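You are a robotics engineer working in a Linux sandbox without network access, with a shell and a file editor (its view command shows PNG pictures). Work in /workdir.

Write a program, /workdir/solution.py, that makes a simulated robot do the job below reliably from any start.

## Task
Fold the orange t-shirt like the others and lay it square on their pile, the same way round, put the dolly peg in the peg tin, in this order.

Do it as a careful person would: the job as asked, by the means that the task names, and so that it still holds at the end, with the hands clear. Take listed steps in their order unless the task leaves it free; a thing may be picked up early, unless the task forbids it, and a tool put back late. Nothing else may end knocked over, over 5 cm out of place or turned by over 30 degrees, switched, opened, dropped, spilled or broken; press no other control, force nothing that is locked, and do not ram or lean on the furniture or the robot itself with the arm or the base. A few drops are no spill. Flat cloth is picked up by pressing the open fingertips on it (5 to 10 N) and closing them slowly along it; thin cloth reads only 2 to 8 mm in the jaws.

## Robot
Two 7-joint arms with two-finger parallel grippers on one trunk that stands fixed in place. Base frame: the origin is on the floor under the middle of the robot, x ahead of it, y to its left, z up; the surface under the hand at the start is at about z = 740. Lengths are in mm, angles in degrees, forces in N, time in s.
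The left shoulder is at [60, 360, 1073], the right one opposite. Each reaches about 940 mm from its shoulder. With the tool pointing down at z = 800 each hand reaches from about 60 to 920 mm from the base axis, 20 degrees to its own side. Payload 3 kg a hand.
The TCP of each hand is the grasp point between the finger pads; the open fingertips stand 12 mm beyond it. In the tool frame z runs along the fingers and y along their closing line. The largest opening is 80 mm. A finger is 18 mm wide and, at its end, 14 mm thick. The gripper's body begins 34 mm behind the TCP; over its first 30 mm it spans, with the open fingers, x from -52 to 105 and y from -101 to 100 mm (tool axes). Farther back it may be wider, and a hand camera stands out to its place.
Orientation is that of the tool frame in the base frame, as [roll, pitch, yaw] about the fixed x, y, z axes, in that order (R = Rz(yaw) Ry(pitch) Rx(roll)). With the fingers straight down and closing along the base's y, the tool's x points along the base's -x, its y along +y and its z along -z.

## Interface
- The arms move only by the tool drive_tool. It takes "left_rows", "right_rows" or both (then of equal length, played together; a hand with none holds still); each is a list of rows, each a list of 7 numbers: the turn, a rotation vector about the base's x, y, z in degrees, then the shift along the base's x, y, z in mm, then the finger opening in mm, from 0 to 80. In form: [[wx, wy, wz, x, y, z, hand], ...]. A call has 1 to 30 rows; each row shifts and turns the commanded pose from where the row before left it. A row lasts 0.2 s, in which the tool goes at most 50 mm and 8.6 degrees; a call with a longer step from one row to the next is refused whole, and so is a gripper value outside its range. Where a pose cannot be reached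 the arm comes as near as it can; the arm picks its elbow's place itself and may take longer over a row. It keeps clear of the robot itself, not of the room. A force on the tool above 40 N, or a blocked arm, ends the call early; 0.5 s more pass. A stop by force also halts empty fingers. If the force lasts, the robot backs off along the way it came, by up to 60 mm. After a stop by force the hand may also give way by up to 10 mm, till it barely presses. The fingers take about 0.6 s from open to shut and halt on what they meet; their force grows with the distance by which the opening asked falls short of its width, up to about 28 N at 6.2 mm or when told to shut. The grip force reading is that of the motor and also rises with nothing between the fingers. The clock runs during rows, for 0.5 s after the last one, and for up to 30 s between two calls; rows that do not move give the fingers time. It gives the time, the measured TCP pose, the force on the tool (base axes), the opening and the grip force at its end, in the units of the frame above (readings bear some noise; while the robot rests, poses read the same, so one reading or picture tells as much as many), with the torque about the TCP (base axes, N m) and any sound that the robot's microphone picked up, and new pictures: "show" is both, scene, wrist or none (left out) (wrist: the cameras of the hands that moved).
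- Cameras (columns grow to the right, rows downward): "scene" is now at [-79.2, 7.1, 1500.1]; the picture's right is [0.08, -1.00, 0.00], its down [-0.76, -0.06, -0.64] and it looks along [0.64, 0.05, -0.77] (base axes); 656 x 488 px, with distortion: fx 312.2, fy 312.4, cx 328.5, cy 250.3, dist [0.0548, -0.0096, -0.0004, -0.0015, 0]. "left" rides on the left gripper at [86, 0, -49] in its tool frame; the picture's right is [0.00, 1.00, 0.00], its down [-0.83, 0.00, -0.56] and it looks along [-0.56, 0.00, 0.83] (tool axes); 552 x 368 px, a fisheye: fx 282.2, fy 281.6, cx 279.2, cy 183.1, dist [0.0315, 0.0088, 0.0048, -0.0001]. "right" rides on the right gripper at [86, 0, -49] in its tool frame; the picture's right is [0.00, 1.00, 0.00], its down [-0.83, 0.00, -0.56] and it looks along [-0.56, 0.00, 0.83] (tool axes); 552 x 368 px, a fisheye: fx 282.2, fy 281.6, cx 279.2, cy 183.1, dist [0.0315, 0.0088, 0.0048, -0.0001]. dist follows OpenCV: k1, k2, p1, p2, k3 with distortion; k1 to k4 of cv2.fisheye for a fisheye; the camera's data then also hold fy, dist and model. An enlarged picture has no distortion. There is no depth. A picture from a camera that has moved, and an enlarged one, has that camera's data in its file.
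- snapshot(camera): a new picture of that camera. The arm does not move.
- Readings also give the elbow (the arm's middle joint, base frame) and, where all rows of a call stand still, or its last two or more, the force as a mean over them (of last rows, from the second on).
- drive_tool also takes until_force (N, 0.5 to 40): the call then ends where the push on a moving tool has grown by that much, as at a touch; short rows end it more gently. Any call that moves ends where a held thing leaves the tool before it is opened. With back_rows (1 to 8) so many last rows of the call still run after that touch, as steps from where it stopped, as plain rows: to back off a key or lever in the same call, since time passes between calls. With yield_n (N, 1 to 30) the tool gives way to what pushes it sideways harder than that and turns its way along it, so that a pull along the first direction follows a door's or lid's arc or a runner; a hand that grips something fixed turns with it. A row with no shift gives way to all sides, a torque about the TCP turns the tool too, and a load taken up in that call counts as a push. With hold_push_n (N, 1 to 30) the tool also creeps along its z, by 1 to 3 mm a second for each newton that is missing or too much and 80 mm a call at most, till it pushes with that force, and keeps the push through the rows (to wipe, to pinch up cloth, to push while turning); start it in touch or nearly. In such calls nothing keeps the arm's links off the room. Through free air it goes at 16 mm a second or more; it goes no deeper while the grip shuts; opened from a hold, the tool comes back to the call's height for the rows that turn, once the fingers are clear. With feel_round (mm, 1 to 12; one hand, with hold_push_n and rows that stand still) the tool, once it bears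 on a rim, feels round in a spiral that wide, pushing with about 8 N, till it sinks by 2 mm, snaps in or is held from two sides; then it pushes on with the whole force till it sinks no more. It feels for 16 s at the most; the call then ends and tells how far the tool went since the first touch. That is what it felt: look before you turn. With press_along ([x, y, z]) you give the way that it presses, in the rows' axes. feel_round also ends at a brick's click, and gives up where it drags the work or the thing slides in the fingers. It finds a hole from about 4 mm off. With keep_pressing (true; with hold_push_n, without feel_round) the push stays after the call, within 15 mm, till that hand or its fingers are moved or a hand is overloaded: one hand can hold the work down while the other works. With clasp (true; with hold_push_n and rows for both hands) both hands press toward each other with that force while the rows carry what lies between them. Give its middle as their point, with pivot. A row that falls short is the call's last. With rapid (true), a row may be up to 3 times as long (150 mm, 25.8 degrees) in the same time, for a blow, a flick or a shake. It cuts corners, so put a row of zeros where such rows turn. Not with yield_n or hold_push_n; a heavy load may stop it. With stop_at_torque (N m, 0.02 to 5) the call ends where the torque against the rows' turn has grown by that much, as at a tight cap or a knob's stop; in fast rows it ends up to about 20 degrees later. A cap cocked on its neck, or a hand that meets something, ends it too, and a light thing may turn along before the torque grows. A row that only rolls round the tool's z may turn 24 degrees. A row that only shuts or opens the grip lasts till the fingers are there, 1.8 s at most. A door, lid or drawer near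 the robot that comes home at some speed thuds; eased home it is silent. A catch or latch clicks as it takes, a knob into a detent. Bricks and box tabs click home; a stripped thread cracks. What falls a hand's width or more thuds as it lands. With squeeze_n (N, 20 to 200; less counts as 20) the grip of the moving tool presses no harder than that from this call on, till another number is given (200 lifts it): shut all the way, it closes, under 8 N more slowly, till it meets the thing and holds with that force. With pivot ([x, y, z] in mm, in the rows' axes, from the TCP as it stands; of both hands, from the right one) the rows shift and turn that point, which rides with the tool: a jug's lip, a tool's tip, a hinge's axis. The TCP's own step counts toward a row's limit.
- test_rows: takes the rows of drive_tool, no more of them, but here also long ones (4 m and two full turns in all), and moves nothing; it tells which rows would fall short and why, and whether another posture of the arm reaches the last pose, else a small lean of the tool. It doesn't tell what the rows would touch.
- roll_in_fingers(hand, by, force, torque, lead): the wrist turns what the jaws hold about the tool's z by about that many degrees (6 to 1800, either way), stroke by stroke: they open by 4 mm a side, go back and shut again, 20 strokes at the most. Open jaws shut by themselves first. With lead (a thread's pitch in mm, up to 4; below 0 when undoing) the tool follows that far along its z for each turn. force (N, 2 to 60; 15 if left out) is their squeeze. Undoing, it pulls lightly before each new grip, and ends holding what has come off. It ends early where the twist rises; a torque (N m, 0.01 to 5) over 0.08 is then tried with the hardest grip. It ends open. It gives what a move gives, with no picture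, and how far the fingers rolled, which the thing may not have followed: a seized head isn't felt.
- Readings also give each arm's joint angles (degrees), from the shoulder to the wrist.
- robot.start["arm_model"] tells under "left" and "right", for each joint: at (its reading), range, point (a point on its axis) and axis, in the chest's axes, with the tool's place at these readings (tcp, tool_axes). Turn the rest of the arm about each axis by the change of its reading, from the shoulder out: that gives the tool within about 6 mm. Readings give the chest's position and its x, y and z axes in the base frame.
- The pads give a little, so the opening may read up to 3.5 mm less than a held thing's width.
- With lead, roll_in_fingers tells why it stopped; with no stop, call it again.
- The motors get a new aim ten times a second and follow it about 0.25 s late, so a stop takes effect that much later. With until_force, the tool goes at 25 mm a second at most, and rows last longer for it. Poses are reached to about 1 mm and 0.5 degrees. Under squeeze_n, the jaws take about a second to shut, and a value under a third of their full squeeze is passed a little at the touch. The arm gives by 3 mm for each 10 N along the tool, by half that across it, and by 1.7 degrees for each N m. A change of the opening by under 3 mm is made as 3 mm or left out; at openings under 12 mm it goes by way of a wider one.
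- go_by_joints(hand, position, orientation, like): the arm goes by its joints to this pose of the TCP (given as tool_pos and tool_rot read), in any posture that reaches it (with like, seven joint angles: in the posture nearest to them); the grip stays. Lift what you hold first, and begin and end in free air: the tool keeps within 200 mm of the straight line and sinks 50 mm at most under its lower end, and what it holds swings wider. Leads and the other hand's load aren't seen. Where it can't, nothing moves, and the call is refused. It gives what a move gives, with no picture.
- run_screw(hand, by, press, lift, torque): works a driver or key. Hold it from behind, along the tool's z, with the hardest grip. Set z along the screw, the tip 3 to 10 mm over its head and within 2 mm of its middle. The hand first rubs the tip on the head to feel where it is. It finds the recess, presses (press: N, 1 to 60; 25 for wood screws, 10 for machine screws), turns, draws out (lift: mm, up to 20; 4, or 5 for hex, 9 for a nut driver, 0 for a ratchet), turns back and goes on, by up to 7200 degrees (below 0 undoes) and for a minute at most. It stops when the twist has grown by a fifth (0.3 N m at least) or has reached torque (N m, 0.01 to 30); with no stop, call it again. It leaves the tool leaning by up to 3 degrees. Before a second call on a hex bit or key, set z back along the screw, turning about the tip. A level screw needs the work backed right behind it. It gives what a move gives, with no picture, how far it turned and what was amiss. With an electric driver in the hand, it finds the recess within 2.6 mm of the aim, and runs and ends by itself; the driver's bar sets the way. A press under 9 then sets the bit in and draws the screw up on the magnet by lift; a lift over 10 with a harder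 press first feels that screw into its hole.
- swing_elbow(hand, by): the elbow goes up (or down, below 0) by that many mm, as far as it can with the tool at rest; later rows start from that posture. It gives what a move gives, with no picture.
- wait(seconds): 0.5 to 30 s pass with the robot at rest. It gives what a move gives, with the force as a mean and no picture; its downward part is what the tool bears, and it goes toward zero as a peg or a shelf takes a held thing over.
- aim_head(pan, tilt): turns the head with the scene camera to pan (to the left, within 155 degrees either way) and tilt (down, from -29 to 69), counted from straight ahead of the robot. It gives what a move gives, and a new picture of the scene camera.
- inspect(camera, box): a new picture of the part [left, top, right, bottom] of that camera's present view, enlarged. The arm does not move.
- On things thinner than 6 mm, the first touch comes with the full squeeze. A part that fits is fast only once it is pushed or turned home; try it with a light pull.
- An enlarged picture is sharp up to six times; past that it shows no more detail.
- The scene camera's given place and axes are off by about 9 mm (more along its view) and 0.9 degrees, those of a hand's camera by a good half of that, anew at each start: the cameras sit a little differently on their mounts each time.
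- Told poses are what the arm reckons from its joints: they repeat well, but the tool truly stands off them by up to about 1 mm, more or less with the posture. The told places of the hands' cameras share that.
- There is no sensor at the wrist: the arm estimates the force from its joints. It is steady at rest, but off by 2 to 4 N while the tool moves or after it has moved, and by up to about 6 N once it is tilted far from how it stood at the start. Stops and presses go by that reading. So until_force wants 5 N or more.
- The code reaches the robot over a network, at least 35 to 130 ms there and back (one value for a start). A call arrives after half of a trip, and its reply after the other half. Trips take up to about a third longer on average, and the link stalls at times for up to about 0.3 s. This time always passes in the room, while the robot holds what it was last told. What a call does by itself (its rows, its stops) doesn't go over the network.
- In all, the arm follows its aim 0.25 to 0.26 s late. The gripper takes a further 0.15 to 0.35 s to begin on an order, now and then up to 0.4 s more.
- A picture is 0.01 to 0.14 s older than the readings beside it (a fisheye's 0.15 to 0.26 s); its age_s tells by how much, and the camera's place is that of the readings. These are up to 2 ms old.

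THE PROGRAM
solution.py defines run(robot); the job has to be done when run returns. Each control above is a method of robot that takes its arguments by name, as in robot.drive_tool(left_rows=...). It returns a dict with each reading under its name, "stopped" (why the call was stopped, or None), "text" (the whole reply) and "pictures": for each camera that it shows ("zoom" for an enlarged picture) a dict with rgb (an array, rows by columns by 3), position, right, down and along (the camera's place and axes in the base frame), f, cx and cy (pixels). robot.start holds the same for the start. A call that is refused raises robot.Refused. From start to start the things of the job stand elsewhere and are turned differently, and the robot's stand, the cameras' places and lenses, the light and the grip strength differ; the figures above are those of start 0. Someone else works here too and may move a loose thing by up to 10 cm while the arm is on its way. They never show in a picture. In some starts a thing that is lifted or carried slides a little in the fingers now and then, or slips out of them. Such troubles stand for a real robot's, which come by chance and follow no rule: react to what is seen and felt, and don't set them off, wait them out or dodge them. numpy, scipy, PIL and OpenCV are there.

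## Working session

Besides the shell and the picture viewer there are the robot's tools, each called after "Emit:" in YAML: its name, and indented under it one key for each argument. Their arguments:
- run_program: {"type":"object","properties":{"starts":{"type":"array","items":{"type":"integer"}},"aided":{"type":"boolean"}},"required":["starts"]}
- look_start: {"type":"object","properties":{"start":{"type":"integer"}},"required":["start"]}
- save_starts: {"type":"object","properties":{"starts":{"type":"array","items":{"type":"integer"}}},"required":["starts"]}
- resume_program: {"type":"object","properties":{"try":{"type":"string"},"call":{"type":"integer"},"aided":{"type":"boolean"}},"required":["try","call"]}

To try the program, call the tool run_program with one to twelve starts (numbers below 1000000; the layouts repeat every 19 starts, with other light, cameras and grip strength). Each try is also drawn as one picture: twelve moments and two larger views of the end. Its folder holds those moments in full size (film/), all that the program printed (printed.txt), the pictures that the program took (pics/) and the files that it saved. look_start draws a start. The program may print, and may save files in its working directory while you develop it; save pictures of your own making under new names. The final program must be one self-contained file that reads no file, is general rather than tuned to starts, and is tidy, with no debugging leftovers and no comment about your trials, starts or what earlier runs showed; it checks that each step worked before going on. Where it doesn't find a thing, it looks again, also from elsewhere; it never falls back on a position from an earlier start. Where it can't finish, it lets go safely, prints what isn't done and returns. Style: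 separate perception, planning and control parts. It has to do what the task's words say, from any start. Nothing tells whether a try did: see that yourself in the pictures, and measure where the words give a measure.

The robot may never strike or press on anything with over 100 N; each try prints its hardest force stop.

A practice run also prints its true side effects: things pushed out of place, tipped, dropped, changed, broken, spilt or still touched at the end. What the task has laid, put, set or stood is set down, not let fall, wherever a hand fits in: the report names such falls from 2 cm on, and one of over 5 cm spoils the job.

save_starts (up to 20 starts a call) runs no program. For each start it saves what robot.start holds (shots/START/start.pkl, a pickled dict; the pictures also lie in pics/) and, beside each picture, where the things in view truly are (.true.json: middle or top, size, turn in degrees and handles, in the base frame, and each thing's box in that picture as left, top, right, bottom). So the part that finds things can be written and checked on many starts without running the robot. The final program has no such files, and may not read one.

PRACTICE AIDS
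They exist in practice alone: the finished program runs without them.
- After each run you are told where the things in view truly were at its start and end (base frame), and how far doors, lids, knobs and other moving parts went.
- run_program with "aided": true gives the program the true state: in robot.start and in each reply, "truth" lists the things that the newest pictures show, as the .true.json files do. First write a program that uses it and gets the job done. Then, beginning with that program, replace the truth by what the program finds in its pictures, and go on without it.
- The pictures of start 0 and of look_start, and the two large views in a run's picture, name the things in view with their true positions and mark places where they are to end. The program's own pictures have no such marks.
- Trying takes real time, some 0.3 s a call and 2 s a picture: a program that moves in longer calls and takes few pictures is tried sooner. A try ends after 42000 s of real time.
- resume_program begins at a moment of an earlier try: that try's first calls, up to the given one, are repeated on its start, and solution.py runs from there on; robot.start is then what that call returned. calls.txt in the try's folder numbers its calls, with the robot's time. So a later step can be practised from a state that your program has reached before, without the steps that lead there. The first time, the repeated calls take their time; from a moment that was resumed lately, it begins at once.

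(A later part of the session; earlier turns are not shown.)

Emit:
run_program:
  starts: [247,248,252,253,255,256,257,258,259,261,263,264]
  aided: true

```text
start 247: the program ran to its end; ended at 2415 s after 1034 calls; force stops 0; side effects: none; picture: runs/037_start247/film.png
truly, at the start (base frame, mm): orange t-shirt middle [475.0, 360.0, 770.0], its own corners (two of the hem, then the upper outer ends) [[449.0, 379.0, 746.0], [436.0, 357.0, 746.0], [477.0, 269.0, 745.0], [394.0, 445.0, 745.0]], the middle of its top edge [497.0, 403.0, 745.0], 25% lying open; dolly peg middle [739.0, 318.0, 748.0], turned -33.0 degrees; peg tin top [719.0, -389.0, 744.0], turned -93.0 degrees; shallow laundry basket middle [461.0, 349.0, 765.0], turned -97.0 degrees; yellow two-by-two brick middle [366.0, 569.0, 752.0], turned 94.0 degrees; blue two-by-two brick middle [483.0, 601.0, 752.0], turned 87.0 degrees; blue two-by-four brick middle [364.0, 646.0, 752.0], turned -91.0 degrees; clear blue two-by-two brick middle [486.0, 664.0, 752.0], turned -94.0 degrees; red two-by-four brick middle [546.0, 704.0, 752.0], turned 91.0 degrees
truly, at the end (base frame, mm): orange t-shirt middle [428.0, -398.0, 796.0], its own corners (two of the hem, then the upper outer ends) [[501.0, -372.0, 792.0], [509.0, -407.0, 788.0], [411.0, -481.0, 802.0], [430.0, -374.0, 786.0]], the middle of its top edge [542.0, -392.0, 783.0], 26% lying open; dolly peg middle [719.0, -388.0, 752.0], turned -93.0 degrees; peg tin top [719.0, -389.0, 744.0], turned -93.0 degrees; yellow two-by-two brick middle [366.0, 569.0, 752.0], turned 94.0 degrees; blue two-by-four brick middle [364.0, 646.0, 752.0], turned -91.0 degrees; yellow two-by-two brick middle [364.0, 720.0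, 752.0], turned 86.0 degrees; yellow two-by-two brick middle [426.0, 721.0, 752.0], turned -92.0 degrees; blue two-by-two brick middle [483.0, 601.0, 752.0], turned 87.0 degrees; clear blue two-by-two brick middle [486.0, 664.0, 752.0], turned -94.0 degrees; black two-by-two brick middle [482.0, 723.0, 752.0], turned 94.0 degrees; folded green t-shirt middle [442.0, -390.0, 771.0], turned -88.0 degrees; folded red t-shirt middle [452.0, -385.0, 750.0], turned -90.0 degrees; red two-by-four brick middle [546.0, 704.0, 752.0], turned 91.0 degrees; shallow laundry basket middle [461.0, 349.0, 765.0], turned -97.0 degrees; grey base plate middle [451.0, 877.0, 745.0], turned 90.0 degrees
Setback: the shirt is not folded neatly: its size is wrong, its collar is not in the middle
Setback: the shirt is not folded neatly: it is not smooth
Setback: stopped in row 11 (right hand): the arm was blocked (forearm on the other arm); the commanded pose is now the measured one
Setback: stopped in row 3 (right hand): the arm was blocked; the commanded pose is now the measured one
Setback: the shirt's shoulders could not be pinched
Setback: what was held has slipped out of the fingers
Setback: the shirt is not folded neatly: its size is wrong, something sticks out

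start 248: the program ran to its end; ended at 409 s after 200 calls; force stops 0; side effects: none; picture: runs/037_start248/film.png
truly, at the start (base frame, mm): orange t-shirt middle [449.0, 224.0, 770.0], its own corners (two of the hem, then the upper outer ends) [[419.0, 236.0, 746.0], [412.0, 211.0, 746.0], [474.0, 137.0, 745.0], [348.0, 285.0, 745.0]], the middle of its top edge [458.0, 272.0, 745.0], 24% lying open; dolly peg middle [697.0, 243.0, 748.0], turned 25.0 degrees; peg tin top [655.0, -455.0, 744.0], turned -111.0 degrees; shallow laundry basket middle [438.0, 210.0, 765.0], turned -81.0 degrees; blue two-by-two brick middle [433.0, 451.0, 752.0], turned 87.0 degrees; yellow two-by-two brick middle [316.0, 420.0, 752.0], turned 94.0 degrees; clear blue two-by-two brick middle [436.0, 514.0, 752.0], turned -94.0 degrees; red two-by-four brick middle [495.0, 554.0, 752.0], turned 91.0 degrees; blue two-by-four brick middle [314.0, 496.0, 752.0], turned -91.0 degrees; black two-by-two brick middle [432.0, 573.0, 752.0], turned 94.0 degrees; leaflet middle [936.0, -325.0, 873.0], turned 90.0 degrees; yellow two-by-two brick middle [376.0, 571.0, 752.0], turned -92.0 degrees; peg tin middle [655.0, -455.0, 755.0], turned -111.0 degrees
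truly, at the end (base frame, mm): orange t-shirt middle [383.0, -510.0, 795.0], its own corners (two of the hem, then the upper outer ends) [[447.0, -504.0, 796.0], [453.0, -552.0, 794.0], [379.0, -514.0, 786.0], [375.0, -460.0, 796.0]], the middle of its top edge [504.0, -524.0, 783.0], 28% lying open; dolly peg middle [657.0, -454.0, 752.0], turned 68.0 degrees; peg tin top [655.0, -455.0, 744.0], turned -111.0 degrees; yellow two-by-two brick middle [314.0, 570.0, 752.0], turned 86.0 degrees; yellow two-by-two brick middle [376.0, 571.0, 752.0], turned -92.0 degrees; folded green t-shirt middle [399.0, -507.0, 771.0], turned -93.0 degrees; blue two-by-four brick middle [314.0, 496.0, 752.0], turned -91.0 degrees; black two-by-two brick middle [432.0, 573.0, 752.0], turned 94.0 degrees; folded red t-shirt middle [410.0, -506.0, 750.0], turned -95.0 degrees; clear blue two-by-two brick middle [436.0, 514.0, 752.0], turned -94.0 degrees; grey base plate middle [401.0, 727.0, 745.0], turned 90.0 degrees; yellow two-by-two brick middle [316.0, 420.0, 752.0], turned 94.0 degrees; blue two-by-two brick middle [433.0, 451.0, 752.0], turned 87.0 degrees; red two-by-four brick middle [495.0, 554.0, 752.0], turned 91.0 degrees

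start 252: the program ran to its end; ended at 3472 s after 1387 calls; force stops 0; side effects: none; picture: runs/037_start252/film.png
truly, at the start (base frame, mm): orange t-shirt middle [421.0, 205.0, 770.0], its own corners (two of the hem, then the upper outer ends) [[396.0, 225.0, 746.0], [382.0, 204.0, 746.0], [420.0, 115.0, 745.0], [343.0, 293.0, 745.0]], the middle of its top edge [444.0, 248.0, 745.0], 24% lying open; dolly peg middle [602.0, 137.0, 748.0], turned -119.0 degrees; peg tin top [629.0, -454.0, 744.0], turned -100.0 degrees; shallow laundry basket middle [407.0, 195.0, 765.0], turned -99.0 degrees; peg tin middle [629.0, -454.0, 755.0], turned -100.0 degrees; blue two-by-two brick middle [433.0, 451.0, 752.0], turned 87.0 degrees; yellow two-by-two brick middle [316.0, 420.0, 752.0], turned 94.0 degrees; clear blue two-by-two brick middle [436.0, 514.0, 752.0], turned -94.0 degrees
truly, at the end (base frame, mm): orange t-shirt middle [617.0, -164.0, 745.0], its own corners (two of the hem, then the upper outer ends) [[684.0, 98.0, 773.0], [510.0, -146.0, 756.0], [745.0, -403.0, 759.0], [410.0, -72.0, 745.0]], the middle of its top edge [525.0, -305.0, 742.0], 65% lying open; dolly peg middle [600.0, 138.0, 748.0], turned -124.0 degrees; peg tin top [629.0, -454.0, 744.0], turned -100.0 degrees; folded green t-shirt middle [399.0, -563.0, 771.0], turned -92.0 degrees; yellow two-by-two brick middle [314.0, 570.0, 752.0], turned 86.0 degrees; yellow two-by-two brick middle [376.0, 571.0, 752.0], turned -92.0 degrees; blue two-by-four brick middle [314.0, 496.0, 752.0], turned -91.0 degrees; folded red t-shirt middle [409.0, -562.0, 750.0], turned -95.0 degrees; black two-by-two brick middle [432.0, 573.0, 752.0], turned 94.0 degrees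; clear blue two-by-two brick middle [436.0, 514.0, 752.0], turned -94.0 degrees; grey base plate middle [401.0, 727.0, 745.0], turned 90.0 degrees; yellow two-by-two brick middle [316.0, 420.0, 752.0], turned 94.0 degrees; blue two-by-two brick middle [433.0, 451.0, 752.0], turned 87.0 degrees; red two-by-four brick middle [495.0, 554.0, 752.0], turned 91.0 degrees
Setback: the shirt could not be pinched with both hands
Setback: the shirt could not be pinched with both hands
Setback: the shirt's shoulders could not be pinched
Setback: the shirt could not be pinched with both hands
Setback: the shirt could not be pinched with both hands
Setback: the shirt's shoulders could not be pinched
Setback: the shirt could not be pinched with both hands
Setback: the shirt could not be pinched with both hands
Setback: the shirt could not be pinched with both hands
Setback: the shirt's shoulders could not be pinched
Setback: the shirt could not be pinched with both hands
Setback: the shirt could not be pinched with both hands
Setback: the shirt's shoulders could not be pinched
Setback: no hand gets at the side of the shirt
Setback: no hand gets at the side of the shirt
Setback: no hand gets at the side of the shirt
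Setback: the shirt's sides are not folded in straight
Setback: no hand gets at the side of the shirt
Setback: no hand gets at the side of the shirt
Setback: no hand gets at the side of the shirt
Setback: the shirt's sides are not folded in straight
Setback: the shirt does not come to lie flat
Not done: the orange shirt does not lie neatly folded on the pile
Setback: no hand gets at both the peg and its tin
Setback: no hand gets at both the peg and its tin
Setback: no hand gets at both the peg and its tin
Setback: no hand gets at both the peg and its tin
Not done: the dolly peg is not in its tin

start 253: the program ran to its end; ended at 2405 s after 1046 calls; force stops 0; side effects: none; picture: runs/037_start253/film.png
truly, at the start (base frame, mm): orange t-shirt middle [565.0, 413.0, 770.0], its own corners (two of the hem, then the upper outer ends) [[535.0, 426.0, 746.0], [527.0, 402.0, 746.0], [585.0, 325.0, 745.0], [467.0, 480.0, 745.0]], the middle of its top edge [577.0, 460.0, 745.0], 25% lying open; dolly peg middle [760.0, 419.0, 748.0], turned 105.0 degrees; peg tin top [856.0, -358.0, 744.0], turned -79.0 degrees; shallow laundry basket middle [553.0, 399.0, 765.0], turned -85.0 degrees; yellow two-by-two brick middle [466.0, 570.0, 752.0], turned 94.0 degrees; blue two-by-two brick middle [583.0, 601.0, 752.0], turned 87.0 degrees; blue two-by-four brick middle [464.0, 646.0, 752.0], turned -91.0 degrees; clear blue two-by-two brick middle [586.0, 664.0, 752.0], turned -94.0 degrees; folded green t-shirt middle [540.0, -402.0, 771.0], turned -88.0 degrees; folded red t-shirt middle [551.0, -397.0, 750.0], turned -90.0 degrees
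truly, at the end (base frame, mm): orange t-shirt middle [658.0, -2.0, 746.0], its own corners (two of the hem, then the upper outer ends) [[832.0, 190.0, 752.0], [871.0, 41.0, 764.0], [594.0, -173.0, 747.0], [500.0, 111.0, 741.0]], the middle of its top edge [480.0, -75.0, 742.0], 75% lying open; dolly peg middle [471.0, 222.0, 748.0], turned 89.0 degrees; peg tin top [856.0, -358.0, 744.0], turned -79.0 degrees; yellow two-by-two brick middle [466.0, 570.0, 752.0], turned 94.0 degrees; blue two-by-four brick middle [464.0, 646.0, 752.0], turned -91.0 degrees; yellow two-by-two brick middle [464.0, 721.0, 752.0], turned 86.0 degrees; yellow two-by-two brick middle [526.0, 721.0, 752.0], turned -92.0 degrees; blue two-by-two brick middle [583.0, 601.0, 752.0], turned 87.0 degrees; folded green t-shirt middle [540.0, -402.0, 771.0], turned -88.0 degrees; clear blue two-by-two brick middle [586.0, 664.0, 752.0], turned -94.0 degrees; black two-by-two brick middle [582.0, 723.0, 752.0], turned 94.0 degrees; shallow laundry basket middle [544.0, 397.0, 765.0], turned -86.0 degrees; folded red t-shirt middle [551.0, -397.0, 750.0], turned -90.0 degrees
 sight
Setback: what was held has slipped out of the fingers
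Setback: no hand gets at the side of the shirt
Setback: no hand gets at the side of the shirt
Setback: no hand gets at the side of the shirt
Setback: no hand gets at the side of the shirt
Setback: no hand gets at the side of the shirt
Setback: no hand gets at the side of the shirt
Setback: no hand gets at the side of the shirt
Setback: the shirt's sides are not folded in straight
Setback: what was held has slipped out of the fingers
Setback: what was held has slipped out of the fingers
Setback: no hand gets at the side of the shirt
Setback: no hand gets at the side of the shirt
Setback: no hand gets at the side of the shirt
Setback: no hand gets at the side of the shirt
Setback: no hand gets at the side of the shirt
Setback: no hand gets at the side of the shirt
Setback: no hand gets at the side of the shirt
Setback: the shirt's sides are not folded in straight
Setback: what was held has slipped out of the fingers
Setback: no hand gets at the side of the shirt
Setback: no hand gets at the side of the shirt
Setback: no hand gets at the side of the shirt
Setback: no hand gets at the side of the shirt
Setback: no hand gets at the side of the shirt
Setback: no hand gets at the side of the shirt
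Setback: no hand gets at the side of the shirt
Setback: the shirt's sides are not folded in straight
Setback: the shirt's sides are not folded in straight
Setback: no hand gets at the side of the shirt
Setback: no hand gets at the side of the shirt
Setback: no hand gets at the side of the shirt
Setback: no hand gets at the side of the shirt
Setback: no hand gets at the side of the shirt
Setback: no hand gets at the side of the shirt
Setback: no hand gets at the side of the shirt
Setback: the shirt's sides are not folded in straight
Setback: no hand gets at the side of the shirt
Setback: no hand gets at the side of the shirt
Setback: no hand gets at the side of the shirt
Setback: no hand gets at the side of the shirt
Setback: no hand gets at the side of the shirt
Setback: no hand gets at the side of the shirt
Setback: no hand gets at the side of the shirt
Setback: the shirt's sides are not folded in straight
Not done: the orange shirt does not lie neatly folded on the pile
Setback: no hand gets at both the peg and its tin
Setback: no hand gets at both the peg and its tin
Setback: no hand gets at both the peg and its tin
Setback: no hand gets at both the peg and its tin
Not done: the dolly peg is not in its tin

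start 255: the program ran to its end; ended at 715 s after 319 calls; force stops 0; side effects: none; picture: runs/037_start255/film.png
truly, at the start (base frame, mm): orange t-shirt middle [494.0, 347.0, 770.0], its own corners (two of the hem, then the upper outer ends) [[461.0, 349.0, 746.0], [462.0, 323.0, 746.0], [545.0, 273.0, 745.0], [378.0, 373.0, 745.0]], the middle of its top edge [487.0, 395.0, 745.0], 25% lying open; dolly peg middle [754.0, 283.0, 748.0], turned -119.0 degrees; peg tin top [770.0, -360.0, 744.0], turned -61.0 degrees; shallow laundry basket middle [488.0, 330.0, 765.0], turned -63.0 degrees; blue two-by-two brick middle [483.0, 601.0, 752.0], turned 87.0 degrees; yellow two-by-two brick middle [366.0, 569.0, 752.0], turned 94.0 degrees; folded green t-shirt middle [446.0, -371.0, 771.0], turned -90.0 degrees; clear blue two-by-two brick middle [486.0, 664.0, 752.0], turned -94.0 degrees
truly, at the end (base frame, mm): orange t-shirt middle [429.0, -374.0, 797.0], its own corners (two of the hem, then the upper outer ends) [[496.0, -361.0, 794.0], [511.0, -394.0, 792.0], [424.0, -346.0, 794.0], [382.0, -343.0, 790.0]], the middle of its top edge [550.0, -373.0, 785.0], 25% lying open; dolly peg middle [771.0, -361.0, 752.0], turned -60.0 degrees; peg tin top [770.0, -360.0, 744.0], turned -61.0 degrees; yellow two-by-two brick middle [366.0, 569.0, 752.0], turned 94.0 degrees; blue two-by-four brick middle [364.0, 646.0, 752.0], turned -91.0 degrees; yellow two-by-two brick middle [364.0, 720.0, 752.0], turned 86.0 degrees; yellow two-by-two brick middle [426.0, 721.0, 752.0], turned -92.0 degrees; blue two-by-two brick middle [483.0, 601.0, 752.0], turned 87.0 degrees; clear blue two-by-two brick middle [486.0, 664.0, 752.0],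 turned -94.0 degrees; black two-by-two brick middle [482.0, 723.0, 752.0], turned 94.0 degrees; folded green t-shirt middle [446.0, -371.0, 771.0], turned -90.0 degrees; red two-by-four brick middle [546.0, 704.0, 752.0], turned 91.0 degrees; folded red t-shirt middle [456.0, -368.0, 750.0], turned -92.0 degrees; grey base plate middle [451.0, 877.0, 745.0], turned 90.0 degrees
Setback: no hand gets at the side of the shirt
Setback: no hand gets at the side of the shirt
Setback: no hand gets at the side of the shirt
Setback: the shirt's sides are not folded in straight

start 256: the program ran to its end; ended at 1197 s after 518 calls; force stops 0; side effects: none; picture: runs/037_start256/film.png
truly, at the start (base frame, mm): orange t-shirt middle [500.0, 490.0, 770.0], its own corners (two of the hem, then the upper outer ends) [[467.0, 490.0, 746.0], [469.0, 464.0, 746.0], [553.0, 417.0, 745.0], [383.0, 512.0, 745.0]], the middle of its top edge [492.0, 537.0, 745.0], 25% lying open; dolly peg middle [718.0, 358.0, 748.0], turned 101.0 degrees; peg tin top [659.0, -276.0, 744.0], turned -54.0 degrees; shallow laundry basket middle [494.0, 472.0, 765.0], turned -61.0 degrees; yellow two-by-two brick middle [316.0, 669.0, 752.0], turned 94.0 degrees; blue two-by-two brick middle [433.0, 701.0, 752.0], turned 87.0 degrees; peg tin middle [659.0, -276.0, 755.0], turned -54.0 degrees; leaflet middle [936.0, -75.0, 873.0], turned 90.0 degrees
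truly, at the end (base frame, mm): orange t-shirt middle [379.0, -286.0, 796.0], its own corners (two of the hem, then the upper outer ends) [[448.0, -255.0, 789.0], [459.0, -339.0, 785.0], [385.0, -258.0, 795.0], [382.0, -343.0, 798.0]], the middle of its top edge [504.0, -264.0, 785.0], 28% lying open; dolly peg middle [658.0, -278.0, 752.0], turned 126.0 degrees; peg tin top [659.0, -276.0, 744.0], turned -54.0 degrees; yellow two-by-two brick middle [316.0, 669.0, 752.0], turned 94.0 degrees; blue two-by-four brick middle [314.0, 746.0, 752.0], turned -91.0 degrees; blue two-by-two brick middle [433.0, 701.0, 752.0], turned 87.0 degrees; clear blue two-by-two brick middle [436.0, 764.0, 752.0], turned -94.0 degrees; yellow two-by-two brick middle [314.0, 820.0, 752.0], turned 86.0 degrees; shallow laundry basket middle [494.0, 472.0, 765.0], turned -61.0 degrees; yellow two-by-two brick middle [376.0, 821.0, 752.0], turned -92.0 degrees; black two-by-two brick middle [432.0, 823.0, 752.0], turned 94.0 degrees; red two-by-four brick middle [496.0, 804.0, 752.0], turned 91.0 degrees; folded green t-shirt middle [393.0, -287.0, 771.0], turned -91.0 degrees
Setback: the shirt is not folded neatly: it is not smooth
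Setback: what was held has slipped out of the fingers
Setback: what was held has slipped out of the fingers

start 257: the program ran to its end; ended at 3848 s after 1581 calls; force stops 1, the hardest at 56 N; side effects: none; picture: runs/037_start257/film.png
truly, at the start (base frame, mm): orange t-shirt middle [567.0, 354.0, 770.0], its own corners (two of the hem, then the upper outer ends) [[537.0, 368.0, 746.0], [529.0, 343.0, 746.0], [588.0, 266.0, 745.0], [469.0, 420.0, 745.0]], the middle of its top edge [578.0, 401.0, 745.0], 25% lying open; dolly peg middle [760.0, 307.0, 748.0], turned 47.0 degrees; peg tin top [864.0, -400.0, 744.0], turned -108.0 degrees; shallow laundry basket middle [555.0, 341.0, 765.0], turned -84.0 degrees; yellow two-by-two brick middle [466.0, 569.0, 752.0], turned 94.0 degrees; blue two-by-two brick middle [583.0, 601.0, 752.0], turned 87.0 degrees; blue two-by-four brick middle [464.0, 646.0, 752.0], turned -91.0 degrees; clear blue two-by-two brick middle [586.0, 664.0, 752.0], turned -94.0 degrees; folded green t-shirt middle [540.0, -413.0, 771.0], turned -89.0 degrees; folded red t-shirt middle [550.0, -409.0, 750.0], turned -91.0 degrees; yellow two-by-two brick middle [526.0, 721.0, 752.0], turned -92.0 degrees; red two-by-four brick middle [646.0, 704.0, 752.0], turned 91.0 degrees; black two-by-two brick middle [582.0, 723.0, 752.0], turned 94.0 degrees; yellow two-by-two brick middle [464.0, 720.0, 752.0], turned 86.0 degrees
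truly, at the end (base frame, mm): orange t-shirt middle [718.0, -34.0, 756.0], its own corners (two of the hem, then the upper outer ends) [[789.0, -22.0, 755.0], [802.0, -57.0, 753.0], [702.0, -62.0, 746.0], [680.0, 9.0, 773.0]], the middle of its top edge [829.0, 19.0, 764.0], 27% lying open; dolly peg middle [861.0, -400.0, 752.0], turned 70.0 degrees; peg tin top [859.0, -399.0, 744.0], turned -108.0 degrees; yellow two-by-two brick middle [466.0, 569.0, 752.0], turned 94.0 degrees; blue two-by-four brick middle [464.0, 646.0, 752.0], turned -91.0 degrees; yellow two-by-two brick middle [464.0, 720.0, 752.0], turned 86.0 degrees; yellow two-by-two brick middle [526.0, 721.0, 752.0], turned -92.0 degrees; blue two-by-two brick middle [583.0, 601.0, 752.0], turned 87.0 degrees; folded green t-shirt middle [540.0, -413.0, 771.0], turned -89.0 degrees; clear blue two-by-two brick middle [586.0, 664.0, 752.0], turned -94.0 degrees; black two-by-two brick middle [582.0, 723.0, 752.0], turned 94.0 degrees; folded red t-shirt middle [550.0, -409.0, 750.0], turned -91.0 degrees
Setback: stopped in row 9 (right hand): the force on the tool passed its limit at 56 N (the readings are from after the stop); the commanded pose is now the measured one
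Setback: the shirt is not folded neatly: it is not smooth
Setback: no hand gets at the side of the shirt
Setback: no hand gets at the side of the shirt
Setback: no hand gets at the side of the shirt
Setback: no hand gets at the side of the shirt
Setback: the shirt's sides are not folded in straight
Setback: the orange shirt is not in sight
Setback: the orange shirt is not in sight
Setback: the orange shirt is not in sight
Setback: the orange shirt is not in sight
Setback: the orange shirt is not in sight
Setback: the shirt is not folded neatly: it is not smooth
Setback: the shirt does not come to lie flat
Setback: the shirt does not come to lie flat
Setback: the shirt does not come to lie flat
Setback: the shirt is not folded neatly: it is not square, something sticks out, its collar is not in the middle
Not done: the orange shirt does not lie neatly folded on the pile

start 258: the program ran to its end; ended at 4683 s after 1829 calls; force stops 0; side effects: none; picture: runs/037_start258/film.png
truly, at the start (base frame, mm): orange t-shirt middle [555.0, 470.0, 770.0], its own corners (two of the hem, then the upper outer ends) [[532.0, 493.0, 746.0], [516.0, 473.0, 746.0], [545.0, 380.0, 745.0], [485.0, 566.0, 745.0]], the middle of its top edge [582.0, 511.0, 745.0], 25% lying open; dolly peg middle [762.0, 455.0, 748.0], turned -142.0 degrees; peg tin top [744.0, -221.0, 744.0], turned -90.0 degrees; shallow laundry basket middle [540.0, 461.0, 765.0], turned -104.0 degrees; yellow two-by-two brick middle [366.0, 670.0, 752.0], turned 94.0 degrees; blue two-by-two brick middle [483.0, 701.0, 752.0], turned 87.0 degrees; folded green t-shirt middle [448.0, -298.0, 771.0], turned -85.0 degrees; folded red t-shirt middle [460.0, -291.0, 750.0], turned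 -88.0 degrees; blue two-by-four brick middle [364.0, 746.0, 752.0], turned -91.0 degrees
truly, at the end (base frame, mm): orange t-shirt middle [610.0, 108.0, 746.0], its own corners (two of the hem, then the upper outer ends) [[414.0, -64.0, 742.0], [403.0, 249.0, 754.0], [692.0, 349.0, 754.0], [703.0, -132.0, 753.0]], the middle of its top edge [627.0, 105.0, 746.0], 74% lying open; dolly peg middle [744.0, -221.0, 752.0], turned -90.0 degrees; peg tin top [744.0, -221.0, 744.0], turned -90.0 degrees; yellow two-by-two brick middle [366.0, 670.0, 752.0], turned 94.0 degrees; blue two-by-four brick middle [364.0, 746.0, 752.0], turned -91.0 degrees; blue two-by-two brick middle [483.0, 701.0, 752.0], turned 87.0 degrees; yellow two-by-two brick middle [364.0, 821.0, 752.0], turned 86.0 degrees; clear blue two-by-two brick middle [486.0, 764.0, 752.0], turned -94.0 degrees; yellow two-by-two brick middle [426.0, 821.0, 752.0], turned -92.0 degrees; shallow laundry basket middle [540.0, 461.0, 765.0], turned -104.0 degrees; black two-by-two brick middle [482.0, 823.0, 752.0], turned 94.0 degrees; folded green t-shirt middle [448.0, -298.0, 771.0], turned -85.0 degrees; red two-by-four brick middle [545.0, 804.0, 752.0], turned 91.0 degrees
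Setback: the shirt is not folded neatly: it is not smooth
Setback: the shirt does not come to lie flat
Setback: the shirt does not come to lie flat
Setback: the shirt does not come to lie flat
Setback: the shirt does not come to lie flat
Setback: the shirt does not come to lie flat
Setback: the shirt does not come to lie flat
Not done: the orange shirt does not lie neatly folded on the pile

start 259: the program ran to its end; ended at 1197 s after 505 calls; force stops 0; side effects: none; picture: runs/037_start259/film.png
truly, at the start (base frame, mm): orange t-shirt middle [469.0, 449.0, 770.0], its own corners (two of the hem, then the upper outer ends) [[437.0, 456.0, 746.0], [434.0, 430.0, 746.0], [508.0, 368.0, 745.0], [359.0, 492.0, 745.0]], the middle of its top edge [470.0, 498.0, 745.0], 25% lying open; dolly peg middle [714.0, 370.0, 748.0], turned -75.0 degrees; peg tin top [672.0, -350.0, 744.0], turned -73.0 degrees; shallow laundry basket middle [460.0, 433.0, 765.0], turned -72.0 degrees; blue two-by-two brick middle [433.0, 651.0, 752.0], turned 87.0 degrees; yellow two-by-two brick middle [316.0, 620.0, 752.0], turned 94.0 degrees; clear blue two-by-two brick middle [436.0, 714.0, 752.0], turned -94.0 degrees; red two-by-four brick middle [495.0, 754.0, 752.0], turned 91.0 degrees; blue two-by-four brick middle [314.0, 696.0, 752.0], turned -91.0 degrees; black two-by-two brick middle [432.0, 773.0, 752.0], turned 94.0 degrees; yellow two-by-two brick middle [376.0, 771.0, 752.0], turned -92.0 degrees; yellow two-by-two brick middle [314.0, 770.0, 752.0], turned 86.0 degrees
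truly, at the end (base frame, mm): orange t-shirt middle [388.0, -366.0, 796.0], its own corners (two of the hem, then the upper outer ends) [[458.0, -349.0, 791.0], [476.0, -434.0, 792.0], [366.0, -368.0, 786.0], [373.0, -334.0, 791.0]], the middle of its top edge [503.0, -356.0, 783.0], 26% lying open; dolly peg middle [672.0, -348.0, 752.0], turned -72.0 degrees; peg tin top [672.0, -350.0, 744.0], turned -73.0 degrees; yellow two-by-two brick middle [316.0, 620.0, 752.0], turned 94.0 degrees; blue two-by-four brick middle [314.0, 696.0, 752.0], turned -91.0 degrees; blue two-by-two brick middle [433.0, 651.0, 752.0], turned 87.0 degrees; yellow two-by-two brick middle [314.0, 770.0, 752.0], turned 86.0 degrees; clear blue two-by-two brick middle [436.0, 714.0, 752.0], turned -94.0 degrees; yellow two-by-two brick middle [376.0, 771.0, 752.0], turned -92.0 degrees; black two-by-two brick middle [432.0, 773.0, 752.0], turned 94.0 degrees; shallow laundry basket middle [460.0, 433.0, 765.0], turned -72.0 degrees; folded green t-shirt middle [405.0, -365.0, 771.0], turned -89.0 degrees; red two-by-four brick middle [495.0, 754.0, 752.0], turned 91.0 degrees; folded red t-shirt middle [415.0, -360.0, 750.0], turned -91.0 degrees
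Setback: the shirt is not folded neatly: its collar is not in the middle
Setback: the shirt's sides are not folded in straight

start 261: the program ran to its end; ended at 434 s after 211 calls; force stops 0; side effects: none; picture: runs/037_start261/film.png
truly, at the start (base frame, mm): orange t-shirt middle [512.0, 417.0, 770.0], its own corners (two of the hem, then the upper outer ends) [[483.0, 431.0, 746.0], [474.0, 407.0, 746.0], [530.0, 328.0, 745.0], [417.0, 486.0, 745.0]], the middle of its top edge [525.0, 464.0, 745.0], 25% lying open; dolly peg middle [734.0, 360.0, 748.0], turned -137.0 degrees; peg tin top [705.0, -448.0, 744.0], turned -105.0 degrees; shallow laundry basket middle [500.0, 403.0, 765.0], turned -86.0 degrees; yellow two-by-two brick middle [366.0, 570.0, 752.0], turned 94.0 degrees
truly, at the end (base frame, mm): orange t-shirt middle [423.0, -429.0, 796.0], its own corners (two of the hem, then the upper outer ends) [[493.0, -401.0, 787.0], [509.0, -437.0, 792.0], [408.0, -497.0, 798.0], [391.0, -393.0, 786.0]], the middle of its top edge [550.0, -430.0, 783.0], 29% lying open; dolly peg middle [705.0, -447.0, 752.0], turned -107.0 degrees; peg tin top [705.0, -448.0, 744.0], turned -105.0 degrees; yellow two-by-two brick middle [366.0, 570.0, 752.0], turned 94.0 degrees; blue two-by-four brick middle [364.0, 646.0, 752.0], turned -91.0 degrees; yellow two-by-two brick middle [364.0, 721.0, 752.0], turned 86.0 degrees; yellow two-by-two brick middle [426.0, 721.0, 752.0], turned -92.0 degrees; blue two-by-two brick middle [483.0, 601.0, 752.0], turned 87.0 degrees; clear blue two-by-two brick middle [486.0, 664.0, 752.0], turned -94.0 degrees; folded green t-shirt middle [443.0, -421.0, 771.0], turned -87.0 degrees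; black two-by-two brick middle [482.0, 723.0, 752.0], turned 94.0 degrees; folded red t-shirt middle [454.0, -415.0, 750.0], turned -90.0 degrees; red two-by-four brick middle [545.0, 704.0, 752.0], turned 91.0 degrees; shallow laundry basket middle [500.0, 403.0, 765.0], turned -86.0 degrees; grey base plate middle [451.0, 877.0, 745.0], turned 90.0 degrees
Setback: the fingers have missed the peg

start 263: the program ran to its end; ended at 1297 s after 559 calls; force stops 0; side effects: none; picture: runs/037_start263/film.png
truly, at the start (base frame, mm): orange t-shirt middle [451.0, 109.0, 770.0], its own corners (two of the hem, then the upper outer ends) [[434.0, 137.0, 746.0], [413.0, 121.0, 746.0], [419.0, 25.0, 745.0], [406.0, 219.0, 745.0]], the middle of its top edge [487.0, 142.0, 745.0], 25% lying open; dolly peg middle [722.0, 54.0, 748.0], turned -114.0 degrees; peg tin top [653.0, -534.0, 744.0], turned -114.0 degrees; shallow laundry basket middle [434.0, 104.0, 765.0], turned -118.0 degrees; peg tin middle [653.0, -534.0, 755.0], turned -114.0 degrees; blue two-by-two brick middle [433.0, 351.0, 752.0], turned 87.0 degrees; yellow two-by-two brick middle [316.0, 320.0, 752.0], turned 94.0 degrees
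truly, at the end (base frame, mm): orange t-shirt middle [369.0, -666.0, 796.0], its own corners (two of the hem, then the upper outer ends) [[444.0, -640.0, 789.0], [442.0, -683.0, 791.0], [340.0, -728.0, 800.0], [371.0, -622.0, 798.0]], the middle of its top edge [484.0, -672.0, 785.0], 26% lying open; dolly peg middle [652.0, -543.0, 752.0], turned -112.0 degrees; peg tin top [652.0, -544.0, 744.0], turned -112.0 degrees; folded green t-shirt middle [388.0, -662.0, 771.0], turned -90.0 degrees; folded red t-shirt middle [398.0, -659.0, 750.0], turned -92.0 degrees; grey base plate middle [401.0, 627.0, 745.0], turned 90.0 degrees; yellow two-by-two brick middle [314.0, 470.0, 752.0], turned 86.0 degrees; yellow two-by-two brick middle [376.0, 471.0, 752.0], turned -92.0 degrees; black two-by-two brick middle [432.0, 473.0, 752.0], turned 94.0 degrees; blue two-by-four brick middle [314.0, 396.0, 752.0], turned -91.0 degrees; clear blue two-by-two brick middle [436.0, 414.0, 752.0], turned -94.0 degrees; red two-by-four brick middle [495.0, 454.0, 752.0], turned 91.0 degrees; yellow two-by-two brick middle [316.0, 320.0, 752.0], turned 94.0 degrees; blue two-by-two brick middle [433.0, 351.0, 752.0], turned 87.0 degrees
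Setback: the shirt is not folded neatly: its size is wrong, its collar is not in the middle, it is not smooth
Setback: stopped in row 1 (right hand): the arm was blocked; the commanded pose is now the measured one
Setback: the shirt is not folded neatly: its size is wrong, something sticks out

start 264: the program ran to its end; ended at 420 s after 186 calls; force stops 0; side effects: none; picture: runs/037_start264/film.png
truly, at the start (base frame, mm): orange t-shirt middle [417.0, 445.0, 770.0], its own corners (two of the hem, then the upper outer ends) [[390.0, 463.0, 746.0], [378.0, 440.0, 746.0], [422.0, 355.0, 745.0], [331.0, 526.0, 745.0]], the middle of its top edge [436.0, 489.0, 745.0], 25% lying open; dolly peg middle [681.0, 451.0, 748.0], turned -121.0 degrees; peg tin top [669.0, -223.0, 744.0], turned -60.0 degrees; shallow laundry basket middle [403.0, 433.0, 765.0], turned -94.0 degrees; yellow two-by-two brick middle [316.0, 669.0, 752.0], turned 94.0 degrees; blue two-by-two brick middle [433.0, 701.0, 752.0], turned 87.0 degrees; blue two-by-four brick middle [314.0, 746.0, 752.0], turned -91.0 degrees; clear blue two-by-two brick middle [436.0, 764.0, 752.0], turned -94.0 degrees
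truly, at the end (base frame, mm): orange t-shirt middle [379.0, -284.0, 797.0], its own corners (two of the hem, then the upper outer ends) [[465.0, -253.0, 794.0], [466.0, -294.0, 791.0], [364.0, -229.0, 790.0], [356.0, -302.0, 794.0]], the middle of its top edge [493.0, -282.0, 783.0], 24% lying open; dolly peg middle [670.0, -221.0, 752.0], turned -60.0 degrees; peg tin top [669.0, -223.0, 744.0], turned -60.0 degrees; yellow two-by-two brick middle [316.0, 669.0, 752.0], turned 94.0 degrees; blue two-by-four brick middle [314.0, 746.0, 752.0], turned -91.0 degrees; blue two-by-two brick middle [433.0, 701.0, 752.0], turned 87.0 degrees; shallow laundry basket middle [403.0, 433.0, 765.0], turned -94.0 degrees; clear blue two-by-two brick middle [436.0, 764.0, 752.0], turned -94.0 degrees; yellow two-by-two brick middle [314.0, 820.0, 752.0], turned 86.0 degrees; yellow two-by-two brick middle [376.0, 821.0, 752.0], turned -92.0 degrees; black two-by-two brick middle [432.0, 823.0, 752.0], turned 94.0 degrees; red two-by-four brick middle [496.0, 804.0, 752.0], turned 91.0 degrees; folded green t-shirt middle [393.0, -282.0, 771.0], turned -86.0 degrees
```

```bash
cd /workdir; python dev/story.py 037 252 253 257 258 | sed 's/no hand gets at the side of the shirt/NOHAND/g; s/what was held has slipped out of the finge/SLIP/g' | cut -c1-2300
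```

```text
== 252 survey |1 |2 fetch |3 tip40.2 tip2.0 |4 tip39.8 tip3.1 span518 lay |5 .39 .04 both40.2/39.8 both2.7/5.5 span252T lay |6 .04 flap39.8 flap2.7 |7 flap39.4 flap2.7 |8 flap39.4 flap2.3 |9 flap40.2 flap3.5 |10 STRIP !could not be pinched with both hands! !the shirt's shoulders could not be pinched! |11 .60 .11 tip40.2 tip5.1 |12 tip39.8 tip2.3 span445 lay |13 .58 .19 tip39.8 tip3.1 |14 tip40.2 tip2.7 span482 lay |15 .23 .03 tip39.8 tip3.9 |16 tip40.2 tip2.7 span467 lay |17 .35 .04 tip40.2 tip8.6 |18 tip39.8 tip2.7 span452 lay |19 .36 .05 both39.8/39.8 both2.3/3.9 span196T lay |20 .15 .10 both40.2/40.2 both2.3/2.0 span263T lay |21 .10 both40.2/39.8 both2.3/2.7 span240T lay |22 .06 flap40.2 flap2.3 |23 flap40.2 flap2.7 |24 flap40.2 flap2.7 |25 flap39.4 flap3.5 |26 STRIP !could not be pinched with both hands! !the shirt's shoulders could not be pinched! |27 .61 .08 tip40.2 tip3.9 |28 tip39.8 tip3.1 span339 lay |29 .17P .07 tip40.2 tip3.9 |30 tip40.2 tip2.3 span489 lay |31 .38 .04 tip40.2 tip3.5 |32 tip40.2 tip3.1 span510 lay |33 .44 .05 tip39.8 tip3.1 |34 tip39.8 tip2.3 span519 lay |35 .52 .05 both40.2/40.2 both5.5/0.0 both40.2 both0.0 both40.2 both0.0 !could not be pinched with both hands! |36 .56 .07 both40.2/39.8 both2.7/2.7 span274T lay |37 .08 .07 both39.8/39.8 both2.3/7.0 span341 lay |38 .05 flap40.2 flap2.3 |39 flap40.2 flap5.9 |40 flap40.2 flap2.7 |41 flap40.2 flap3.1 |42 STRIP !could not be pinched with both hands! !the shirt's shoulders could not be pinched! |43 .70 .10 tip40.2 tip2.3 |44 tip40.2 tip2.7 span483 lay |45 .50 .13 both39.8/40.2 both5.1/3.9 span206T lay |46 .31 .09 tip39.8 tip6.6 |47 tip40.2 tip3.1 span459 lay |48 .61 .14 tip40.2 tip3.5 |49 tip39.8 tip4.3 span508 lay |50 .39 .06 tip40.2 tip3.5 |51 tip40.2 tip2.7 span511 lay |52 .36 .04 both39.8/40.2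 both2.3/3.9 span209T lay |53 .10 both40.6/40.2 both2.7/3.5 span298 lay |54 .05 flap40.2 flap2.3 |55 flap39.8 flap5.9 |56 flap40.2 flap2.3 |57 flap40.2 flap5.5 |58 STRIP !could not be pinched with both hands! !the shirt's shoulders could not be pinched! |59 .64 .10 tip40.2 tip3.5 |60 tip40.2 tip9.0 span439 lay |61 .65 .15 tip39.8 tip3.1 |62 tip40.2 tip4.3 span492 lay |63 .25 .02 tip39.8 tip3.5 |64 tip39.8 tip2.3 span439 lay |65 .32 .04 both39.4/40.2 both2.3/3.9 span218T lay |66 .07 .06 both40.6/
== 253 survey |1 |2 fetch |3 tip39.9 tip2.7 |4 tip39.9 tip2.7 span520 lay |5 .39 .03 both39.6/39.9 both7.2/2.7 span241T lay |6 .03 flap39.6 flap2.7 |7 flap39.9 flap3.9 |8 flap39.9 flap3.0 |9 flap39.6 flap2.7 |10 STRIP both39.6/39.9 both2.1/6.9 |11 !is not folded neatly: it is not smooth! |12 1.32P .56 tip40.2 tip6.0 |13 !the orange shirt is not in sight! |14 1.37 .61 tip39.9 tip7.8 |15 tip39.9 tip3.0 span349 lay |16 .61 .20 tip39.9 tip2.7 |17 tip39.9 tip7.2 span508 lay |18 .65 .14 tip39.6 tip8.1 !SLIP! |19 .62 .14 tip39.9 tip2.7 |20 tip39.9 tip2.7 span481 lay |21 .31 .03 tip39.9 tip3.0 |22 tip39.6 tip3.0 span520 lay |23 .51 .07 both39.9/39.9 both3.3/2.7 span262T lay |24 .05P tip39.9 tip3.0 |25 tip39.9 tip2.4 span498 lay |26 .34 .04 both40.5/39.9 both3.3/3.9 span233T lay |27 .05 !NOHAND! |28 !NOHAND! |29 !NOHAND! |30 !NOHAND! |31 flap39.6 flap2.7 |32 !NOHAND! |33 !NOHAND! |34 !NOHAND! |35 STRIP !the shirt's sides are not folded in straig! |36 .12 .03 both39.9/39.6 both8.4/2.7 !SLIP! |37 .32 .10 tip39.9 tip3.3 |38 tip39.9 tip7.5 span468 lay |39 .99 .27 tip40.2 tip8.4 !SLIP! |40 1.03 .29 tip39.9 tip2.7 |41 tip39.9 tip3.3 span467 lay |42 .40 .16 tip39.6 tip2.7 |43 tip39.9 tip3.0 span491 lay |44 .44 .17 tip39.6 tip2.7 |45 tip39.9 tip3.0 span477 lay |46 .63 .10 both39.9/39.9 both2.7/2.7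 span301T lay |47 .04P tip39.9 tip7.8 |48 tip39.9 tip2.1 span487 lay |49 .39 .04 both40.2/39.9 both8.7/4.2 both8.4/4.2 span244T lay |50 .09 .08 both39.6/39.6 both2.7/4.8 both2.7/2.7 span266T lay |51 .06 !NOHAND! |52 !NOHAND! |53 !NOHAND! |54 !NOHAND! |55 flap39.6 flap7.8 |56 !NOHAND! |57 !NOHAND! |58 !NOHAND! |59 STRIP !the shirt's sides are not folded in straig! |60 .22 .13 tip39.9 tip3.0 |61 tip39.9 tip3.6 span450 lay |62 .40P .08 tip39.9 tip7.2 !SLIP! |63 .35P .08 tip39.9 tip6.9 tip7.2 |64 tip39.6 tip2.4 span519 lay |65 .41 .03 both40.5/39.6 both3.0/2.7 span244T lay |66 .06 !NOHAND! |67 !NOHAND! |68 !NOHAND! |69 !NOHAND! |70 flap39.9 flap2.7 |71 !NOHAND! |72 !NOHAND! |73 !NOHAND! |74 STRIP !the shirt's sides are not folded in straig! |75 .24 .11 both39.9/39.9 both2.7/3.0 span253T lay |76 .05 flap39.6 flap2.4 |77 flap40.5 flap3.0 |78 flap39.9 flap3.9 |79 flap39.9 flap7.5 |80 STRIP !the shirt's sides are not folded in straig! |81 .61 .10 tip39.9 tip4.2 |82 tip39.9 tip5.1 span361 lay 
== 257 survey |1 |2 fetch |3 tip40.0 tip3.0 |4 tip39.7 tip2.7 span518 lay |5 .41 .03 both39.7/39.7 both2.4/3.2 span244T lay |6 .04 flap40.2 flap2.4 |7 flap40.0 flap4.6 |8 flap40.0 flap2.4 |9 flap40.0 flap3.0 |10 STRIP both40.5/39.7 both7.0/8.1 !stopped in row 9 (right hand): the force o! both39.7/40.0 both1.9/2.4 |11 |12 |13 !is not folded neatly: it is not smooth! |14 1.20P .50 tip40.2 tip2.4 |15 tip40.0 tip3.0 span469 lay |16 .65 .09 both40.2/39.7 both2.7/2.7 span267 lay |17 .23P .12 tip40.0 tip5.4 |18 tip40.0 tip3.2 span471 lay |19 .55 .08 tip39.7 tip2.7 |20 tip39.7 tip2.7 span519 lay |21 .47 .06 tip40.0 tip3.0 |22 tip40.0 tip2.7 span518 lay |23 .48 .05 both39.7/39.7 both3.0/2.4 span237T lay |24 .11P .07 tip40.0 tip4.3 |25 tip39.7 tip2.7 span510 lay |26 .37 .04 both39.7/40.0 both2.7/3.2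 span246T lay |27 .04 flap39.7 flap2.7 |28 flap39.7 flap2.7 |29 !NOHAND! |30 !NOHAND! |31 !NOHAND! |32 !NOHAND! |33 STRIP !the shirt's sides are not folded in straig! |34 .18 .11 tip40.0 tip4.3 |35 !the orange shirt is not in sight! |36 1.03 .37 tip39.7 tip2.4 |37 tip39.7 tip3.2 span476 lay |38 .75 .15 tip39.7 tip8.4 |39 !the orange shirt is not in sight! |40 1.08 .41 tip40.0 tip6.8 |41 tip40.0 tip2.7 span466 lay |42 .68 .10 both39.7/40.0 both4.1/6.8 both4.1/6.5 span304 lay |43 .70 .15 tip40.0 tip4.3 |44 !the orange shirt is not in sight! |45 1.29 .61 tip39.7 tip4.1 |46 !the orange shirt is not in sight! |47 1.58 .80 tip40.2 tip5.7 |48 !the orange shirt is not in sight! |49 1.22 .57 tip39.4 tip3.5 |50 tip40.0 tip2.4 span501 lay |51 .42 .06 both39.4/40.0 both7.8/2.7 span251T lay |52 .04 flap40.5 flap3.5 |53 flap39.7 flap2.2 |54 flap40.0 flap2.4 |55 flap40.0 flap2.4 |56 STRIP both40.5/39.7 both2.4/7.6 |57 |58 |59 !is not folded neatly: it is not smooth! |60 1.16P .50 tip40.0 tip2.7 |61 tip39.7 tip2.7 span519 lay |62 .33P .16 tip40.0 tip2.4 |63 tip40.0 tip5.1 span497 lay |64 .27 .03 tip39.7 tip4.3 |65 tip40.0 tip3.0 span483 lay |66 .26 .02 tip40.0 tip4.1 |67 tip39.7 tip3.0 span480 lay |68 .23 .02 tip40.0 tip4.3 |69 tip40.0 tip3.5 span469 lay |70 .25 .02 tip39.7 tip4.1 |71 tip40.0 tip2.7 span477 lay |72 .23 .03 tip40.0 tip5.7 |73 tip40.0 tip2.4 span472 lay |74 .21 .02 tip39.4 tip4.1 |75 tip40.0 tip3.0 span479 lay |76 .21 .02 tip39.7 tip4.3 |77 tip39.7 tip4.1 span478 lay |78 .22 .
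== 258 survey |1 |2 fetch |3 tip40.0 tip2.5 |4 tip39.5 tip2.8 span519 lay |5 .41 .03 both39.8/40.0 both2.5/2.8 span254T lay |6 .02 flap39.5 flap2.5 |7 flap39.8 flap2.8 |8 flap40.5 flap2.8 |9 flap39.8 flap3.0 |10 STRIP both39.8/39.5 both1.8/3.8 |11 !is not folded neatly: it is not smooth! |12 1.14P .47 tip40.0 tip2.0 |13 tip40.0 tip3.5 span516 lay |14 .34P .16 tip40.0 tip2.5 |15 tip40.0 tip2.5 span488 lay |16 .25 .02 tip40.0 tip4.0 |17 tip40.0 tip3.2 span484 lay |18 .28 .02 tip40.0 tip4.0 |19 tip39.8 tip2.5 span491 lay |20 .21 .02 tip39.5 tip4.2 |21 tip39.8 tip2.5 span490 lay |22 .21 .03 tip39.5 tip4.5 |23 tip40.0 tip2.5 span493 lay |24 .21 .03 tip40.0 tip4.0 |25 tip40.0 tip2.2 span489 lay |26 .19 .02 tip39.8 tip4.0 |27 tip40.0 tip7.2 span471 lay |28 .19 .03 tip40.0 tip3.8 |29 tip40.0 tip2.8 span483 lay |30 .19 .02 tip39.8 tip3.8 |31 tip40.0 tip2.5 span477 lay |32 .20 .02 tip40.0 tip3.0 |33 tip39.8 tip2.5 span479 lay |34 .22 .03 tip40.0 tip3.0 |35 tip39.8 tip2.8 span489 lay !does not come to lie flat! |36 .21 .02 tip39.8 tip2.8 |37 tip39.8 tip3.0 span491 lay |38 .23 .03 tip39.5 tip2.8 |39 tip40.0 tip2.5 span494 lay |40 .22 .03 tip40.0 tip3.0 |41 tip40.0 tip2.5 span485 lay |42 .22 .03 tip39.8 tip2.8 |43 tip39.8 tip2.8 span484 lay |44 .22 .04 tip40.0 tip3.0 |45 tip40.0 tip2.8 span490 lay |46 .20 .03 tip39.8 tip3.2 |47 tip40.0 tip2.5 span490 lay |48 .19 .04 tip40.0 tip3.2 |49 tip40.0 tip2.5 span503 lay |50 .19 .04 tip39.5 tip3.5 |51 tip40.0 tip2.8 span492 lay |52 .20 .03 tip40.0 tip3.2 |53 tip40.0 tip2.2 span485 lay |54 .22 .04 tip39.8 tip3.5 |55 tip40.0 tip2.5 span486 lay |56 .20 .03 tip40.0 tip3.5 |57 tip40.0 tip2.8 span474 lay |58 .20 .04 tip40.0 tip3.8 |59 tip40.0 tip2.8 span476 lay !does not come to lie flat! |60 .19 .04 tip39.8 tip3.5 |61 tip39.8 tip3.0 span470 lay |62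 .19 .04 tip39.5 tip3.5 |63 tip40.0 tip3.0 span477 lay |64 .19 .03 tip40.0 tip3.2 |65 tip40.0 tip3.0 span484 lay |66 .19 .03 tip40.0 tip3.0 |67 tip40.0 tip3.0 span493 lay |68 .20 .04 tip40.0 tip3.5 |69 tip40.0 tip3.0 span476 lay |70 .20 .03 tip40.0 tip3.5 |71 tip40.0 tip2.5 span483 lay |72 .20 .03 tip40.0 tip3.5 |73 tip39.5 tip2.8 span477 lay |74 .20 .03 tip39.8 tip3.5 |75 tip39.8 tip2.5 span492 lay |76 .19 .04 tip40.0 tip3.8 |77 tip40.0 tip3.0 span491 lay |78 .21 .04 tip39.5 tip3.8 |79 tip40.0
```

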